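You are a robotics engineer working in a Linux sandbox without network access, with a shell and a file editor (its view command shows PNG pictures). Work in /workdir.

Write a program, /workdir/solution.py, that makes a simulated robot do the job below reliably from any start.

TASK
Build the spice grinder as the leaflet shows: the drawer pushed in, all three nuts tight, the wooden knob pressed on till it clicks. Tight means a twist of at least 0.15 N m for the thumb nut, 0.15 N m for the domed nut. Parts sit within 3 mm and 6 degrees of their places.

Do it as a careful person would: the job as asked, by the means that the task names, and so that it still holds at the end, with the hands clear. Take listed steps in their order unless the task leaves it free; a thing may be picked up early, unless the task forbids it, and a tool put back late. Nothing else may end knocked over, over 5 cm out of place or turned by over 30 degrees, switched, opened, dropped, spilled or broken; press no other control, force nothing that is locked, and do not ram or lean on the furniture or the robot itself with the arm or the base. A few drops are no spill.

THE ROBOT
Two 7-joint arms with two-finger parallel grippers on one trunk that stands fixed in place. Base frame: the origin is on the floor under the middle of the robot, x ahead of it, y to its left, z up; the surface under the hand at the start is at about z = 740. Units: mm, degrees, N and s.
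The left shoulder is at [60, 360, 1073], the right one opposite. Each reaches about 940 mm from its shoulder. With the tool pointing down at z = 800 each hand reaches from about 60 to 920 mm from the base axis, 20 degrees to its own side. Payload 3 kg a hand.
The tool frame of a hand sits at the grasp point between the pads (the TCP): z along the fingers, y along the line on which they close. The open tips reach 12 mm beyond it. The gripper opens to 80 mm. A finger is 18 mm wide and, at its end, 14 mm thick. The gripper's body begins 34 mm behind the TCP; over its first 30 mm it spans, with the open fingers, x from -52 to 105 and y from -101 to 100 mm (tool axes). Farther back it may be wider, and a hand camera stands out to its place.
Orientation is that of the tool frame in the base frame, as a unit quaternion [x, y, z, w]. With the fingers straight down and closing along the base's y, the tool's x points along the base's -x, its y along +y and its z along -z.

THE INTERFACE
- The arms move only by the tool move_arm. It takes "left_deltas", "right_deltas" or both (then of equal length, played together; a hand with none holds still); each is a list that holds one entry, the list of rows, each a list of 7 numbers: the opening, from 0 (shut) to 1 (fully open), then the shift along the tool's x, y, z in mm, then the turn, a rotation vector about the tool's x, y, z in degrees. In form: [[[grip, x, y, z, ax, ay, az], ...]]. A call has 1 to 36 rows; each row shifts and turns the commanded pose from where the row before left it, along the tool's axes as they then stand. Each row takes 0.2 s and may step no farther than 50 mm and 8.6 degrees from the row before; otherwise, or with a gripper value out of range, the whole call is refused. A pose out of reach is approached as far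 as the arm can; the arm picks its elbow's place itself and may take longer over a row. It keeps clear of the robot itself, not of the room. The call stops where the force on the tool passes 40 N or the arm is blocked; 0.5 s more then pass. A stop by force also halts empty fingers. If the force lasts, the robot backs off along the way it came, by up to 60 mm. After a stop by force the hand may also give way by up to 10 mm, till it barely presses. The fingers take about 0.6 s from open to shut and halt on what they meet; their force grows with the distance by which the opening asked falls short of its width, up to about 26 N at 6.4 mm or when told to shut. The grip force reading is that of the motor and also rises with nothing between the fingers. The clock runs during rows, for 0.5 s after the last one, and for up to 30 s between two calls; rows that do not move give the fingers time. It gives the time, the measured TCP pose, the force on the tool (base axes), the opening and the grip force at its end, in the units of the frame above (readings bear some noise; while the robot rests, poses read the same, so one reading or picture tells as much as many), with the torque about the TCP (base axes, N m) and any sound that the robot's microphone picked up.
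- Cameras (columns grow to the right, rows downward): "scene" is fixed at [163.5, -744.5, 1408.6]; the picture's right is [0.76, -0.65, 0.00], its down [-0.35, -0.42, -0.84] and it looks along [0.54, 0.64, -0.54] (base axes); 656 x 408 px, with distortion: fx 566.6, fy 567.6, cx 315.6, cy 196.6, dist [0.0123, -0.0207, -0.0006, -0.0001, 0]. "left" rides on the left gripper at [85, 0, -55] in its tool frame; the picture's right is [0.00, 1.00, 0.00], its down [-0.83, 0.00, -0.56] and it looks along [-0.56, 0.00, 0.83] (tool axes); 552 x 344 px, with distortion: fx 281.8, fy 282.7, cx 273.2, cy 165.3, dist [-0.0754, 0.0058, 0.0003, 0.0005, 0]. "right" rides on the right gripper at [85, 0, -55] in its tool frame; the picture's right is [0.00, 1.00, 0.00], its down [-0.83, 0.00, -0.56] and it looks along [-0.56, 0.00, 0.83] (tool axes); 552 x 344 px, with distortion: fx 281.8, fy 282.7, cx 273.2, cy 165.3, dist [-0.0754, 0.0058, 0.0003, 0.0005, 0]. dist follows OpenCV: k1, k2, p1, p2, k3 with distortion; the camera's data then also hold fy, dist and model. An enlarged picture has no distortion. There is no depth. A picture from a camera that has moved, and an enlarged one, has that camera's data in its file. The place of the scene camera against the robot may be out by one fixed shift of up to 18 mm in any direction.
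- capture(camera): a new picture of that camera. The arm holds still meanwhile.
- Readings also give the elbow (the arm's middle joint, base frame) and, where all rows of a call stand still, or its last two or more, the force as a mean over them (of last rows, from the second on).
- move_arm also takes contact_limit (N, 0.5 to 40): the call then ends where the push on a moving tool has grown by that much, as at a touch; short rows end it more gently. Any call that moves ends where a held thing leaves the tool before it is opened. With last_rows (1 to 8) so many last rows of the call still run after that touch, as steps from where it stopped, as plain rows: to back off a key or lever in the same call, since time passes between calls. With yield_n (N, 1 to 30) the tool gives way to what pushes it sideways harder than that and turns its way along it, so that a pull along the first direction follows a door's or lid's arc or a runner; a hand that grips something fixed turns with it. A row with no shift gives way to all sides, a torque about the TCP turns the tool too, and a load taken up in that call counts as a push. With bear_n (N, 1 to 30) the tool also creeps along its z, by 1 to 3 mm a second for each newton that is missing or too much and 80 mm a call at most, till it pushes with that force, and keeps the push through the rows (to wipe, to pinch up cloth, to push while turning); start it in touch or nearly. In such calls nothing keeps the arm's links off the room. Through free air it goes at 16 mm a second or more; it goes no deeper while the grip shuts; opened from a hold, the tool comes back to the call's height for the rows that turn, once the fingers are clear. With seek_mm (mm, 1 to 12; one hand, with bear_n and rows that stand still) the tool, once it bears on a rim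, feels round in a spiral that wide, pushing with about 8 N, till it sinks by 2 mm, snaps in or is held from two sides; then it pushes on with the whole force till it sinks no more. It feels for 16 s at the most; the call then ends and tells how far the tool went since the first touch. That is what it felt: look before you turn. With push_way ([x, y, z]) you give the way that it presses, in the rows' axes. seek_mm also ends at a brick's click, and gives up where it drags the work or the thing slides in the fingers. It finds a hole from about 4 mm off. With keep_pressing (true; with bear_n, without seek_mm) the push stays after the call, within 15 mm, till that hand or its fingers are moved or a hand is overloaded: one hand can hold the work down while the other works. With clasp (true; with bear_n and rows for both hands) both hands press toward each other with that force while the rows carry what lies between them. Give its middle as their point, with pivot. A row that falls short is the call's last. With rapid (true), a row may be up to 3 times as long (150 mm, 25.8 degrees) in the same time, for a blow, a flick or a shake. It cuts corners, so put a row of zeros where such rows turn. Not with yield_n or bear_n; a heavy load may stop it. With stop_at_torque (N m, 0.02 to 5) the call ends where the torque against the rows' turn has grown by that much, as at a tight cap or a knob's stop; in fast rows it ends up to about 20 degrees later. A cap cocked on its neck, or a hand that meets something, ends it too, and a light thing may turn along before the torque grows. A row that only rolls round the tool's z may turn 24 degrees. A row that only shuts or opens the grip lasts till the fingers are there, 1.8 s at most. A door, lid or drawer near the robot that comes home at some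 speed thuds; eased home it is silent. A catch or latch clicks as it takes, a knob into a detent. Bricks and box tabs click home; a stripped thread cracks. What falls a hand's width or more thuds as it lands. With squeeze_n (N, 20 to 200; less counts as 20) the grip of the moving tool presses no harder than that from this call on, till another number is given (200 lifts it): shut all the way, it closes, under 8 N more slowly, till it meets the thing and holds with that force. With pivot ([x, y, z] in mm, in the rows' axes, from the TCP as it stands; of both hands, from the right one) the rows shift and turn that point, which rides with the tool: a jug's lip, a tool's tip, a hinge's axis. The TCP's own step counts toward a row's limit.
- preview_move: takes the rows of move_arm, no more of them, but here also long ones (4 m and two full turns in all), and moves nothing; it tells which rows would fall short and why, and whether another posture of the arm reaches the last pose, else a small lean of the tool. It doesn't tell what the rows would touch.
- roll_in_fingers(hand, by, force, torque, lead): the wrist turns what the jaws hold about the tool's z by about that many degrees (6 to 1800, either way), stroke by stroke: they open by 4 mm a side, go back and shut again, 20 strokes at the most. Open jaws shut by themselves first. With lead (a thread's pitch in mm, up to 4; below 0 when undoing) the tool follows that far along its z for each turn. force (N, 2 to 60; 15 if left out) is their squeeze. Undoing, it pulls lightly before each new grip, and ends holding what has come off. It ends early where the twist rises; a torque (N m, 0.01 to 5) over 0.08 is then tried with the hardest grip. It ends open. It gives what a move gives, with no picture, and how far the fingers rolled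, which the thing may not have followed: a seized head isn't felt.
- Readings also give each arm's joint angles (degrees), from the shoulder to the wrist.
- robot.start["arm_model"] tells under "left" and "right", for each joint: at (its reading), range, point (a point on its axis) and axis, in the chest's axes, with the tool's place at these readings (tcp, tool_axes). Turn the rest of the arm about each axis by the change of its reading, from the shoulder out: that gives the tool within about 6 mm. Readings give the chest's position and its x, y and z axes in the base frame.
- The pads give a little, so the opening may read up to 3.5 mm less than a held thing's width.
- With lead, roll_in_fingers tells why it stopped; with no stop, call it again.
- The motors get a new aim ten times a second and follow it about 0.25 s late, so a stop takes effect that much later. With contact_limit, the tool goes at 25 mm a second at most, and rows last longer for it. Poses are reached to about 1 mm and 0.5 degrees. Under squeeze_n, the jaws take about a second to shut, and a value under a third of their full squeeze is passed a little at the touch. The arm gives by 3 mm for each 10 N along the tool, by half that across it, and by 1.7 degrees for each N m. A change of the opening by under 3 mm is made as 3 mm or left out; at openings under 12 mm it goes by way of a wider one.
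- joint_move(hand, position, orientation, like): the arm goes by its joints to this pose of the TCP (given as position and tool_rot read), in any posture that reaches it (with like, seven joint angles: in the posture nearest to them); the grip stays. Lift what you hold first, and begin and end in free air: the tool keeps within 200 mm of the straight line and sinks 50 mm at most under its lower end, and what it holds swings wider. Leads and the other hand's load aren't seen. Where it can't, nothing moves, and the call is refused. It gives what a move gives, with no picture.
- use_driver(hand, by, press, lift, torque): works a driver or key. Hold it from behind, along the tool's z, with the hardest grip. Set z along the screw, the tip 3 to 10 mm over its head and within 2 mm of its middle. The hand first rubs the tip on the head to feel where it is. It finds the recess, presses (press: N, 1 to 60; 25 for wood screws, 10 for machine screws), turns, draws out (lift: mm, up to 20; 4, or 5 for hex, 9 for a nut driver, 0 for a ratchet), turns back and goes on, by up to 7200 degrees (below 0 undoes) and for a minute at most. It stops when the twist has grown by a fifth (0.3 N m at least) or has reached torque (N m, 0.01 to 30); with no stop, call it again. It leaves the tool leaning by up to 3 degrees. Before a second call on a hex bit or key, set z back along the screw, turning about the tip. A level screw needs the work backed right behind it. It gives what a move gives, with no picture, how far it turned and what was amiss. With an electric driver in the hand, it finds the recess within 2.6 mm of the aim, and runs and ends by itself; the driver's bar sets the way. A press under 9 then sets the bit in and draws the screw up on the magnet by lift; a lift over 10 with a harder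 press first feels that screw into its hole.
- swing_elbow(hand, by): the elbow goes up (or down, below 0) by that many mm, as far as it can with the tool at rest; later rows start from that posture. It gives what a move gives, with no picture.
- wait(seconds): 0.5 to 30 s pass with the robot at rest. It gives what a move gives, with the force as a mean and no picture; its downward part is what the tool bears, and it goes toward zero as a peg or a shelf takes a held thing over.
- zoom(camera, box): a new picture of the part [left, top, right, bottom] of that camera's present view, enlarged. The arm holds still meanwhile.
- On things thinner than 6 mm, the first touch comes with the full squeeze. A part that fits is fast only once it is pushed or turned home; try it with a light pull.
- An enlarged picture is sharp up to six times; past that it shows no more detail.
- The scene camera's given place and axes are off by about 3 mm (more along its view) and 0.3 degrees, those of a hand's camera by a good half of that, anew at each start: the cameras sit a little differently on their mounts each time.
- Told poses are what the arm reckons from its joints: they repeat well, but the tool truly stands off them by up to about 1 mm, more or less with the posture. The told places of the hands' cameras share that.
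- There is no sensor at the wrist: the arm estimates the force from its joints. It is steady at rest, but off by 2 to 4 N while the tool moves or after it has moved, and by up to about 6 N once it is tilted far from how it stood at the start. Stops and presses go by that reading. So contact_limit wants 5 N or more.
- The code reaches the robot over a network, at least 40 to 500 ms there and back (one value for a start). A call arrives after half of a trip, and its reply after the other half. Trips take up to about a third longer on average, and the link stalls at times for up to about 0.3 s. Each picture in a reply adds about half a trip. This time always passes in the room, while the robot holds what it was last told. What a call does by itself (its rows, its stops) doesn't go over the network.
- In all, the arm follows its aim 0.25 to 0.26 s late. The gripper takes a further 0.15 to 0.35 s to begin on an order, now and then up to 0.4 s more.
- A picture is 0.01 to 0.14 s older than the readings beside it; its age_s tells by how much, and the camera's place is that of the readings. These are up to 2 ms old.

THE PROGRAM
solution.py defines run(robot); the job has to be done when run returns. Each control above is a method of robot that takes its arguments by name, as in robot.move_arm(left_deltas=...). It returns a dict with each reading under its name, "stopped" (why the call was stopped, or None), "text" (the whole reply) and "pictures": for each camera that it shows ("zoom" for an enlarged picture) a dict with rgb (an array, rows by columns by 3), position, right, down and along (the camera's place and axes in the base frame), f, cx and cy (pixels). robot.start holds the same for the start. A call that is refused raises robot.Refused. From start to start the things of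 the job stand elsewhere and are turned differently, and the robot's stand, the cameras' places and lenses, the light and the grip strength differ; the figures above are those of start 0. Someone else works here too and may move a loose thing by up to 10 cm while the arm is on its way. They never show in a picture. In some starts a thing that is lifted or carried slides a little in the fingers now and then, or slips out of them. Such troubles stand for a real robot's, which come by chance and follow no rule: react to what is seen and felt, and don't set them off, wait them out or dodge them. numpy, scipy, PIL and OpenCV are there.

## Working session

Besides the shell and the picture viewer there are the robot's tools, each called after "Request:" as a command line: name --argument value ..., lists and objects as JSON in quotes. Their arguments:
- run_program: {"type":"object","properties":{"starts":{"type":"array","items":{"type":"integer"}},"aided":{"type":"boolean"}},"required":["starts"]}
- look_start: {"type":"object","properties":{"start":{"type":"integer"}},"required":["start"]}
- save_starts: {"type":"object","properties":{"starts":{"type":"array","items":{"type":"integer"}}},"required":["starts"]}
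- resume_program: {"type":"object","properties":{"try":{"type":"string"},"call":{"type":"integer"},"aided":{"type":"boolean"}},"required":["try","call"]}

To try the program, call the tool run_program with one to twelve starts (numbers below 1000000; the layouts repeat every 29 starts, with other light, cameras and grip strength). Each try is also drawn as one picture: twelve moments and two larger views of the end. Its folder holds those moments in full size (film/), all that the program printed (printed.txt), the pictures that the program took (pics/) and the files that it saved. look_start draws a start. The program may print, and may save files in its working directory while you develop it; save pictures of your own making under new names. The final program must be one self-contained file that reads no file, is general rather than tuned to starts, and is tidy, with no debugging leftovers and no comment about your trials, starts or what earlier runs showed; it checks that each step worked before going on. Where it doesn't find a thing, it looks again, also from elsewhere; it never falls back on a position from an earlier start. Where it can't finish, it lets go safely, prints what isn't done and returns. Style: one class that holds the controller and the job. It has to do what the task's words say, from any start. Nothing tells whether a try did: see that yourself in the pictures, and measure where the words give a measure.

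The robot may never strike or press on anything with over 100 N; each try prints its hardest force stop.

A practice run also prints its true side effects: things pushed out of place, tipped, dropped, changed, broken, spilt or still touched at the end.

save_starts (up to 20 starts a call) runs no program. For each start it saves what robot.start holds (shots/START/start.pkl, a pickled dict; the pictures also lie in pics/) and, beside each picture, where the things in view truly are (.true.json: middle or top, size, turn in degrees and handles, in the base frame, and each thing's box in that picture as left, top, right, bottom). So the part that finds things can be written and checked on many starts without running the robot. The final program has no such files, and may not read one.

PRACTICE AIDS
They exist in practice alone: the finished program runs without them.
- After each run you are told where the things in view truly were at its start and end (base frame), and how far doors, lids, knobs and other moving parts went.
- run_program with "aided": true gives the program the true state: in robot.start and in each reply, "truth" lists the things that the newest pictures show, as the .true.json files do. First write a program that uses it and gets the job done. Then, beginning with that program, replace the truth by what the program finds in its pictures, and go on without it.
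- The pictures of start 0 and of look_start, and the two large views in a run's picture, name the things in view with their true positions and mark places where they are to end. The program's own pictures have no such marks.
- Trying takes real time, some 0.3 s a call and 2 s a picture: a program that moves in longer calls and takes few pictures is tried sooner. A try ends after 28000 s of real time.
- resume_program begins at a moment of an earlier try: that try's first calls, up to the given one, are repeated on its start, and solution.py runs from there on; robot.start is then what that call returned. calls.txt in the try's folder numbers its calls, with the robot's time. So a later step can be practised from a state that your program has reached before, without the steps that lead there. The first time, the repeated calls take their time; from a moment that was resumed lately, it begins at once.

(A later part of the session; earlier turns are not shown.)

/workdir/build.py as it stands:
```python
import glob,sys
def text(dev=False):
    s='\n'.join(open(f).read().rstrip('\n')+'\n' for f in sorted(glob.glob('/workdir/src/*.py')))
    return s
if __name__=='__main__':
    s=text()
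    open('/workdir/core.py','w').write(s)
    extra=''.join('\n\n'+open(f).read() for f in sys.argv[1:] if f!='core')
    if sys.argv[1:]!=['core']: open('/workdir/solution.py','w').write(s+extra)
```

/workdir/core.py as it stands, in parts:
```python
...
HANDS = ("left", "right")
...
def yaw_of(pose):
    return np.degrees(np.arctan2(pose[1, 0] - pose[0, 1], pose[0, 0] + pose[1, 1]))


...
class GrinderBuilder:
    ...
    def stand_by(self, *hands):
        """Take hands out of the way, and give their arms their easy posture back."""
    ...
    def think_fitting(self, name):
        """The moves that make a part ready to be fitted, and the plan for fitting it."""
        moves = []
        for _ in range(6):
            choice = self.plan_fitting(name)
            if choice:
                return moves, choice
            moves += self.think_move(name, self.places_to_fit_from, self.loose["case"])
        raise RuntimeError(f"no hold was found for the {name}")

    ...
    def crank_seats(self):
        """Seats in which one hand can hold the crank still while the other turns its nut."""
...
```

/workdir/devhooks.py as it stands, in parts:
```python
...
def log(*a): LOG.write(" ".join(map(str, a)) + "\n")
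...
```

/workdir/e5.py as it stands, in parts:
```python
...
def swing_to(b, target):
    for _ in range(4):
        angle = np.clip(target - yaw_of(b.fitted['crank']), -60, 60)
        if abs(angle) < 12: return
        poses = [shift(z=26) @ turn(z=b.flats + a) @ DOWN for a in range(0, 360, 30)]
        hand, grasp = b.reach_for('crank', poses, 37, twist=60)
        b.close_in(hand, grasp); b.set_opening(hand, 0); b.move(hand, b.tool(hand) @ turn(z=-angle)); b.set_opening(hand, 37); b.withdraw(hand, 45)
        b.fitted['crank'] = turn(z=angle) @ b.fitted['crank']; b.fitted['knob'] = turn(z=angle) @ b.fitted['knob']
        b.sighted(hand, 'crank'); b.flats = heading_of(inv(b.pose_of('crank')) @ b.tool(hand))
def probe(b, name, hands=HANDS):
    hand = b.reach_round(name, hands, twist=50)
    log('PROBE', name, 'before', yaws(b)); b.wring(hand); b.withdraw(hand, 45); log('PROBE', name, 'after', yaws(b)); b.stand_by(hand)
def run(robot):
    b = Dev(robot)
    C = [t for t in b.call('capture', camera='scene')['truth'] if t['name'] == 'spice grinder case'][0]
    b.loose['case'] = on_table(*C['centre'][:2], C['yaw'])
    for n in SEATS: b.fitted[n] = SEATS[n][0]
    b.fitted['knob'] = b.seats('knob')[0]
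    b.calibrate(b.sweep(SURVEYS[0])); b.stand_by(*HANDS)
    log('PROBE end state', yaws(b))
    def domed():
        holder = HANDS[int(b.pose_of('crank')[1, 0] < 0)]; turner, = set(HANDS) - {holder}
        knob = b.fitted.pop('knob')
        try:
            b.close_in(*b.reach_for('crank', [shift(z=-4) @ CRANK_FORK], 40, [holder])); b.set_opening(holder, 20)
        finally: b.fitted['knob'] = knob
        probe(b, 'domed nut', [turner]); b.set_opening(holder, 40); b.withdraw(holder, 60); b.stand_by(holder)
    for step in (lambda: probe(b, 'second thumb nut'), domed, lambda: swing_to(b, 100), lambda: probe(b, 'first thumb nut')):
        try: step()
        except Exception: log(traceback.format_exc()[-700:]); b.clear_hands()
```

```bash
cd /workdir && grep -v "  see #" runs/083_start133/log.txt | cut -c1-520
```

```text
PROBE end state [('domed nut', (703.0, 21.0, 909.0), 83.0), ('red crank', (669.0, -6.0, 903.0), -142.0), ('thumb nut', (657.0, -15.0, 879.0), 109.0), ('thumb nut', (751.0, 58.0, 879.0), 95.0)]
  sighted second thumb nut True [-60.51  -0.09 131.93] y-0.00 t0.10
   #32 1501s l {'contact_limit': 10} p[751.0, 58.1, 889.2] F[-0.5, -0.1, 1.3] gap 34.8  
PROBE second thumb nut before [('domed nut', (703.0, 21.0, 909.0), 83.0), ('red crank', (669.0, -6.0, 903.0), -142.0), ('thumb nut', (657.0, -15.0, 879.0), 109.0), ('thumb nut', (751.0, 58.0, 879.0), 95.0)]
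  wring True 34.8/0.08 23.2/0.1 23.0/0.16 22.2/0.02 21.6/0.49 22.6/0.19 23.2/0.24 23.0/0.12 22.2/-0.08 21.6/0.41 22.6/0.26 23.2/0.32 35.2/0.14 35.2/0.09
PROBE second thumb nut after [('domed nut', (703.0, 21.0, 909.0), 83.0), ('red crank', (669.0, -6.0, 903.0), -142.0), ('thumb nut', (657.0, -15.0, 879.0), 109.0), ('thumb nut', (751.0, 58.0, 879.0), 95.0)]
Traceback (most recent call last):
  File "solution.py", line 2645, in run
    try: step()
         ~~~~^^
  File "solution.py", line 2641, in domed
    b.close_in(*b.reach_for('crank', [shift(z=-4) @ CRANK_FORK], 40, [holder])); b.set_opening(holder, 20)
                ~~~~~~~~~~~^^^^^^^^^^^^^^^^^^^^^^^^^^^^^^^^^^^^^^^^^^^^^^^^^^^
  File "solution.py", line 2181, in reach_for
    raise RuntimeError(f"the {name} is out of reach")
RuntimeError: the crank is out of reach

  sighted crank True [  0.74   0.76 150.92] y1.58 t2.24
   #63 1540s l {'contact_limit': 10} p[703.6, 20.8, 918.3] F[-0.6, -0.8, 0.3] gap 38.0  
  sighted crank True [ -0.3    0.99 150.57] y60.85 t2.52
  sighted crank True [  0.09   1.83 151.11] y60.79 t2.17
   #75 1555s l {'contact_limit': 10} p[703.5, 20.5, 915.4] F[-0.6, -0.5, 2.0] gap 36.8  
  sighted crank True [ -0.29   1.09 150.94] y99.57 t2.29
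  sighted first thumb nut True [ 60.04   0.07 132.89] y0.00 t0.31
   #86 1568s l {'contact_limit': 10} p[656.3, -15.5, 889.1] F[-0.7, -0.9, 2.0] gap 34.4  
PROBE first thumb nut before [('domed nut', (705.0, 20.0, 909.0), -179.0), ('red crank', (736.0, -9.0, 902.0), -43.0), ('thumb nut', (657.0, -15.0, 879.0), 109.0)]
  wring True 34.4/0.1 22.6/0.09 21.6/0.09 22.0/0.37 22.8/0.41 23.2/0.11 22.8/0.03 22.0/-0.06 21.8/0.46 22.6/0.34 23.2/0.22 23.0/0.01 35.0/0.02 35.0/0.04
PROBE first thumb nut after [('domed nut', (705.0, 20.0, 909.0), 180.0), ('red crank', (735.0, -10.0, 902.0), -45.0), ('thumb nut', (657.0, -15.0, 879.0), 105.0)]
```

```bash
cd /workdir && python - <<'EOF'
s=open('e5.py').read()
s=s.replace("for step in (lambda: probe(b, 'second thumb nut'), domed, lambda: swing_to(b, 100), lambda: probe(b, 'first thumb nut')):",
"k = b.fitted.pop('knob'); target = yaw_of(b.crank_seats()[0]); b.fitted['knob'] = k; log('target', target)\n    for step in (lambda: swing_to(b, target), lambda: b.stand_by(*HANDS), domed):")
s=s.replace("abs(angle) < 12","abs(angle) < 5").replace("for _ in range(4):\n        angle","for _ in range(6):\n        angle")
open('e5.py','w').write(s)
EOF
python build.py devhooks.py e5.py
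```

```text
(no output)
```

Request:
resume_program --try "082_start133" --call 705 --aided true

```text
start 133: the program ran to its end; ended at 1600 s after 104 calls; force stops 0; side effects: none; picture: runs/084_start133/film.png
truly, at the start (base frame, mm): spice grinder case middle [742.0, 49.0, 813.0], turned -90.0 degrees; grinder drawer middle [550.0, 204.0, 762.0], turned 113.0 degrees; grinding ring middle [830.0, 216.0, 751.0], turned -24.0 degrees; cone shaft middle [823.0, 334.0, 791.0], turned -71.0 degrees; copper hopper middle [509.0, 405.0, 761.0], turned 86.0 degrees; iron bridge middle [785.0, -155.0, 754.0], turned -106.0 degrees; white bushing middle [551.0, 90.0, 747.0], turned 146.0 degrees; notched collar middle [622.0, -5.0, 744.0], turned 26.0 degrees; red crank middle [880.0, 75.0, 752.0], turned -53.0 degrees; thumb nut middle [681.0, -332.0, 747.0], turned 31.0 degrees; thumb nut middle [444.0, -154.0, 747.0], turned 178.0 degrees; domed nut middle [803.0, -330.0, 749.0], turned 149.0 degrees; wooden knob middle [503.0, -63.0, 754.0], turned -173.0 degrees; grinder parts rest middle [759.0, -147.0, 745.0], turned -106.0 degrees
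truly, at the end (base frame, mm): spice grinder case middle [704.0, 21.0, 813.0], turned -142.0 degrees; grinder drawer middle [691.0, 39.0, 776.0], turned -142.0 degrees; copper hopper middle [704.0, 22.0, 843.0], turned 92.0 degrees; iron bridge middle [704.0, 22.0, 868.0], turned -142.0 degrees; white bushing middle [704.0, 22.0, 873.0], turned 174.0 degrees; notched collar middle [703.0, 23.0, 885.0], turned 15.0 degrees; red crank middle [690.0, 64.0, 902.0], turned 108.0 degrees; thumb nut middle [657.0, -15.0, 879.0], turned 109.0 degrees; thumb nut middle [751.0, 58.0, 879.0], turned 95.0 degrees; domed nut middle [703.0, 24.0, 909.0], turned -28.0 degrees; wooden knob middle [676.0, 108.0, 915.0], turned 179.0 degrees
```

```bash
cd /workdir && grep -v "  see #" runs/084_start133/log.txt | cut -c1-420
```

```text
PROBE end state [('domed nut', (703.0, 21.0, 909.0), 83.0), ('red crank', (669.0, -6.0, 903.0), -142.0), ('thumb nut', (657.0, -15.0, 879.0), 109.0), ('thumb nut', (751.0, 58.0, 879.0), 95.0)]
target -108.00000000000001
  sighted crank True [  0.76   0.61 151.04] y1.45 t2.22
   #34 1503s l {'contact_limit': 10} p[702.9, 21.1, 917.1] F[-1.0, -0.3, 2.0] gap 36.8  
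  sighted crank True [  0.93  -0.43 151.28] y-59.13 t2.63
  sighted crank True [  0.52  -0.5  150.69] y-59.61 t0.14
   #45 1517s l {'contact_limit': 10} p[703.0, 22.4, 917.4] F[-1.1, -1.1, 0.2] gap 36.8  
  sighted crank True [  0.41  -0.06 150.57] y-109.57 t2.56
  sighted crank True [  0.01  -0.47 151.64] y-108.56 t1.41
   #61 1545s l {'contact_limit': 10} p[674.6, 108.2, 883.5] F[-1.6, -1.2, 0.1] gap 40.2  
  sighted domed nut True [ -0.77  -1.85 159.51] y-0.01 t0.78
   #73 1560s r {'contact_limit': 10} p[703.7, 22.3, 917.6] F[0.2, -0.1, 1.0] gap 36.8  
PROBE domed nut before [('domed nut', (703.0, 23.0, 909.0), -26.0), ('red crank', (689.0, 63.0, 902.0), 109.0), ('thumb nut', (657.0, -15.0, 879.0), 109.0), ('thumb nut', (751.0, 58.0, 879.0), 95.0)]
  wring True 36.8/0.17 24.8/0.21 24.4/0.31 24.4/0.4 24.8/0.4 25.2/0.31 25.2/0.12 24.4/0.16 24.4/0.36 25.0/0.32 25.2/0.45 25.0/0.16 36.0/0.13 36.0/0.09
PROBE domed nut after [('domed nut', (703.0, 24.0, 909.0), -28.0), ('red crank', (690.0, 64.0, 902.0), 108.0), ('thumb nut', (657.0, -15.0, 879.0), 109.0), ('thumb nut', (751.0, 58.0, 879.0), 95.0)]
```

```bash
cd /workdir && python build.py && md5sum solution.py clean_v9.py runs/082_start134/solution.py && sed -n 1,30p solution.py && grep -n "#" solution.py | cut -c1-150 && grep -n -i "trial\|start [0-9]\|debug\|todo\|truth\|open(\|print(\|^class " solution.py; tail -n 62 solution.py
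```

```text
ced34fa489e383f5006c56849d1918ca  solution.py
ced34fa489e383f5006c56849d1918ca  clean_v9.py
ced34fa489e383f5006c56849d1918ca  runs/082_start134/solution.py
"""Build the spice grinder of the leaflet with two arms and their hand cameras.

Every part is a few blocks and turned shapes. The same models serve to find a
part by its colours, to measure its pose by its edges, and to keep the hands
clear of it. Poses are 4 x 4 matrices; lengths are in mm, angles in degrees.
"""

import contextlib
import functools
import itertools
import re

import cv2
import numpy as np
from numpy.linalg import inv, norm
from scipy import ndimage
from scipy.spatial import ConvexHull, cKDTree
from scipy.spatial.transform import Rotation

TABLE_Z = 740.0
UP = np.array([0.0, 0.0, 1.0])
HANDS = ("left", "right")
ROUNDING = 0.28  # how far inside its corner a box's rounded edge shows


# ---------------------------------------------------------------- poses

def shift(x=0.0, y=0.0, z=0.0):
    pose = np.eye(4)
    pose[:3, 3] = x, y, z
23:ROUNDING = 0.28  # how far inside its corner a box's rounded edge shows
26:# ---------------------------------------------------------------- poses
76:# ---------------------------------------------------------------- solids
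212:# ---------------------------------------------------------------- the parts
214:THROW = 89.0  # from the shaft to the pin of the crank
294:# The outline of an open finger's pad, as the hand's camera sees it.
301:# In the case's frame: where each part belongs, and the height at which its underside
302:# first meets what it goes on.
317:# How far some parts stay above their seats until they are screwed or pressed home.
319:# The parts that go on another part than the case, and the point on it to aim for.
326:# Round parts: the height of the grasp point on the axis, the width there, and the
327:# height of the middle of the band that is gripped.
333:# The tilts at which round parts come to rest on the table, the usual one first, each with
334:# how much further over a part may be let go and still settle there.
342:# As (tilt, roll): how the crank comes to rest, and how it may be let go to fall flat.
346:# Parts that line up with jaws which come rolled to one side: the greatest roll, the depth
347:# along the fingers that it turns about, and by how much each degree lifts and widens the hold.
525:# ---------------------------------------------------------------- measuring by edges
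653:# ---------------------------------------------------------------- finding by colour
655:# Mean and spread of log brightness, log red/green and log blue/green, against the table's.
666:# Patches of warm or cool light raise red and lower blue by about so much, or the reverse.
694:        # Polished steel is grey, or mirrors the table and shows only by standing out from it.
829:# ---------------------------------------------------------------- reach and paths
831:# The arm avoids swinging its elbow, which is the third joint's work.
995:# ---------------------------------------------------------------- the robot and the job
999:# Rounds of looks over the table: x, lean, y of the left hand, y of the right hand.
1007:# In the case's frame: room to work round it, to slide it, and to bring the drawer.
1012:# The fingers that stop the crank straddle its far end; that hand lies below the other one.
1015:# For each way in which the case can be pushed, how far from its middle the fingers meet it.
1022:# The way of the drawer's leading corner into the case: shifts from its seat, and the drawer's turn.
1053:    # ------------------------------------------------------------ moving
1109:    # ------------------------------------------------------------ where things are
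1143:    # ------------------------------------------------------------ paths
1332:    # ------------------------------------------------------------ seeing
1575:    # ------------------------------------------------------------ taking and putting down
1661:    # ------------------------------------------------------------ thinking ahead
1982:    # ------------------------------------------------------------ the steps
2044:        # The knob would tip in the fingers if it were dragged about, so it is set down anew.
600:            trials = np.vstack([step, step + draws * shrink])
601:            cells = np.clip(np.rint(jacobian @ trials.T * 4 / width) + 24, 0, 48).astype(int)
603:            step = trials[np.argmax(total - 0.004 * (((trials + drift) / spread) ** 2).sum(axis=1))]
1028:class GrinderBuilder:
2476:                print(f"{label}: {trouble}")
2489:        print("Not done: " + ", ".join(label for label, _ in steps) if steps else "The grinder is built.")
            if self.carried(hand):
                self.move(hand, raised(self.tool(hand), 10), step=5)
                continue
            if self.tool(hand)[2, 3] < HIGH - 20:
                self.set_opening(hand, min(80, max(self.gap(hand), self.opening[hand]) + 9))
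                self.withdraw(hand, 45)
            self.unwind(hand, 25)
            self.opening[hand] = 80.0
            try:
                self.stand_by(hand)
            except RuntimeError:
                self.escape(hand)

    def free_hands(self):
        """Draw the hands back, and put down what is still in one of them."""
        self.clear_hands()
        if self.load:
            hand, name, grasp = (self.load[key] for key in ("hand", "name", "grasp"))
            places = self.places_aside(name, self.loose["case"])
            if may_tip(name) and is_tipped(self.pose_of(name)):
                places += self.places_to_lie(name, self.loose["case"], [lie for lie, _ in lies(name)])
            if not places:
                raise RuntimeError(f"there is no room for the {name}")
            costs = self.strain(hand, [raised(place, 4) @ grasp for place, _ in places],
                                self.gap(hand) + 9, self.points(name)) + [cost for _, cost in places]
            self.put_down(places[np.argmin(costs)][0])

    def recover(self):
        self.free_hands()
        self.survey()
        name = self.wanted
        if name in self.loose and may_tip(name) and self.loose[name][2, 3] < TABLE_Z + 60:
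            self.review(name)

    def attempt(self, label, step):
        self.headroom = 0
        for tries in range(8):
            self.lenient = tries % 4 > 1
            try:
                if tries:
                    self.recover()
                step()
                return True
            except Exception as trouble:
                print(f"{label}: {trouble}")
                self.mishaps += [self.approach] if self.approach else []
                self.approach = None
        return False

    def build(self):
        steps = self.steps()
        while steps and self.attempt(*steps[0]):
            del steps[0]
        self.attempt("let go", self.free_hands)
        for hand in HANDS:
                self.stand_by(hand)
        print("Not done: " + ", ".join(label for label, _ in steps) if steps else "The grinder is built.")


def run(robot):
    GrinderBuilder(robot).build()
```

```bash
cd /workdir && cat runs/082_start*/printed.txt | grep -c "slipped"; grep -l slipped runs/082_start*/printed.txt | wc -l; cat runs/082_start*/printed.txt | grep -c "not where"; grep -l "not where" runs/082_start*/printed.txt | wc -l; cat runs/082_start*/printed.txt | grep -v "slipped\|not where" | sort | uniq -c
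```

```text
15
6
8
7
     12 The grinder is built.
      1 seat bridge: the bridge does not come down
```

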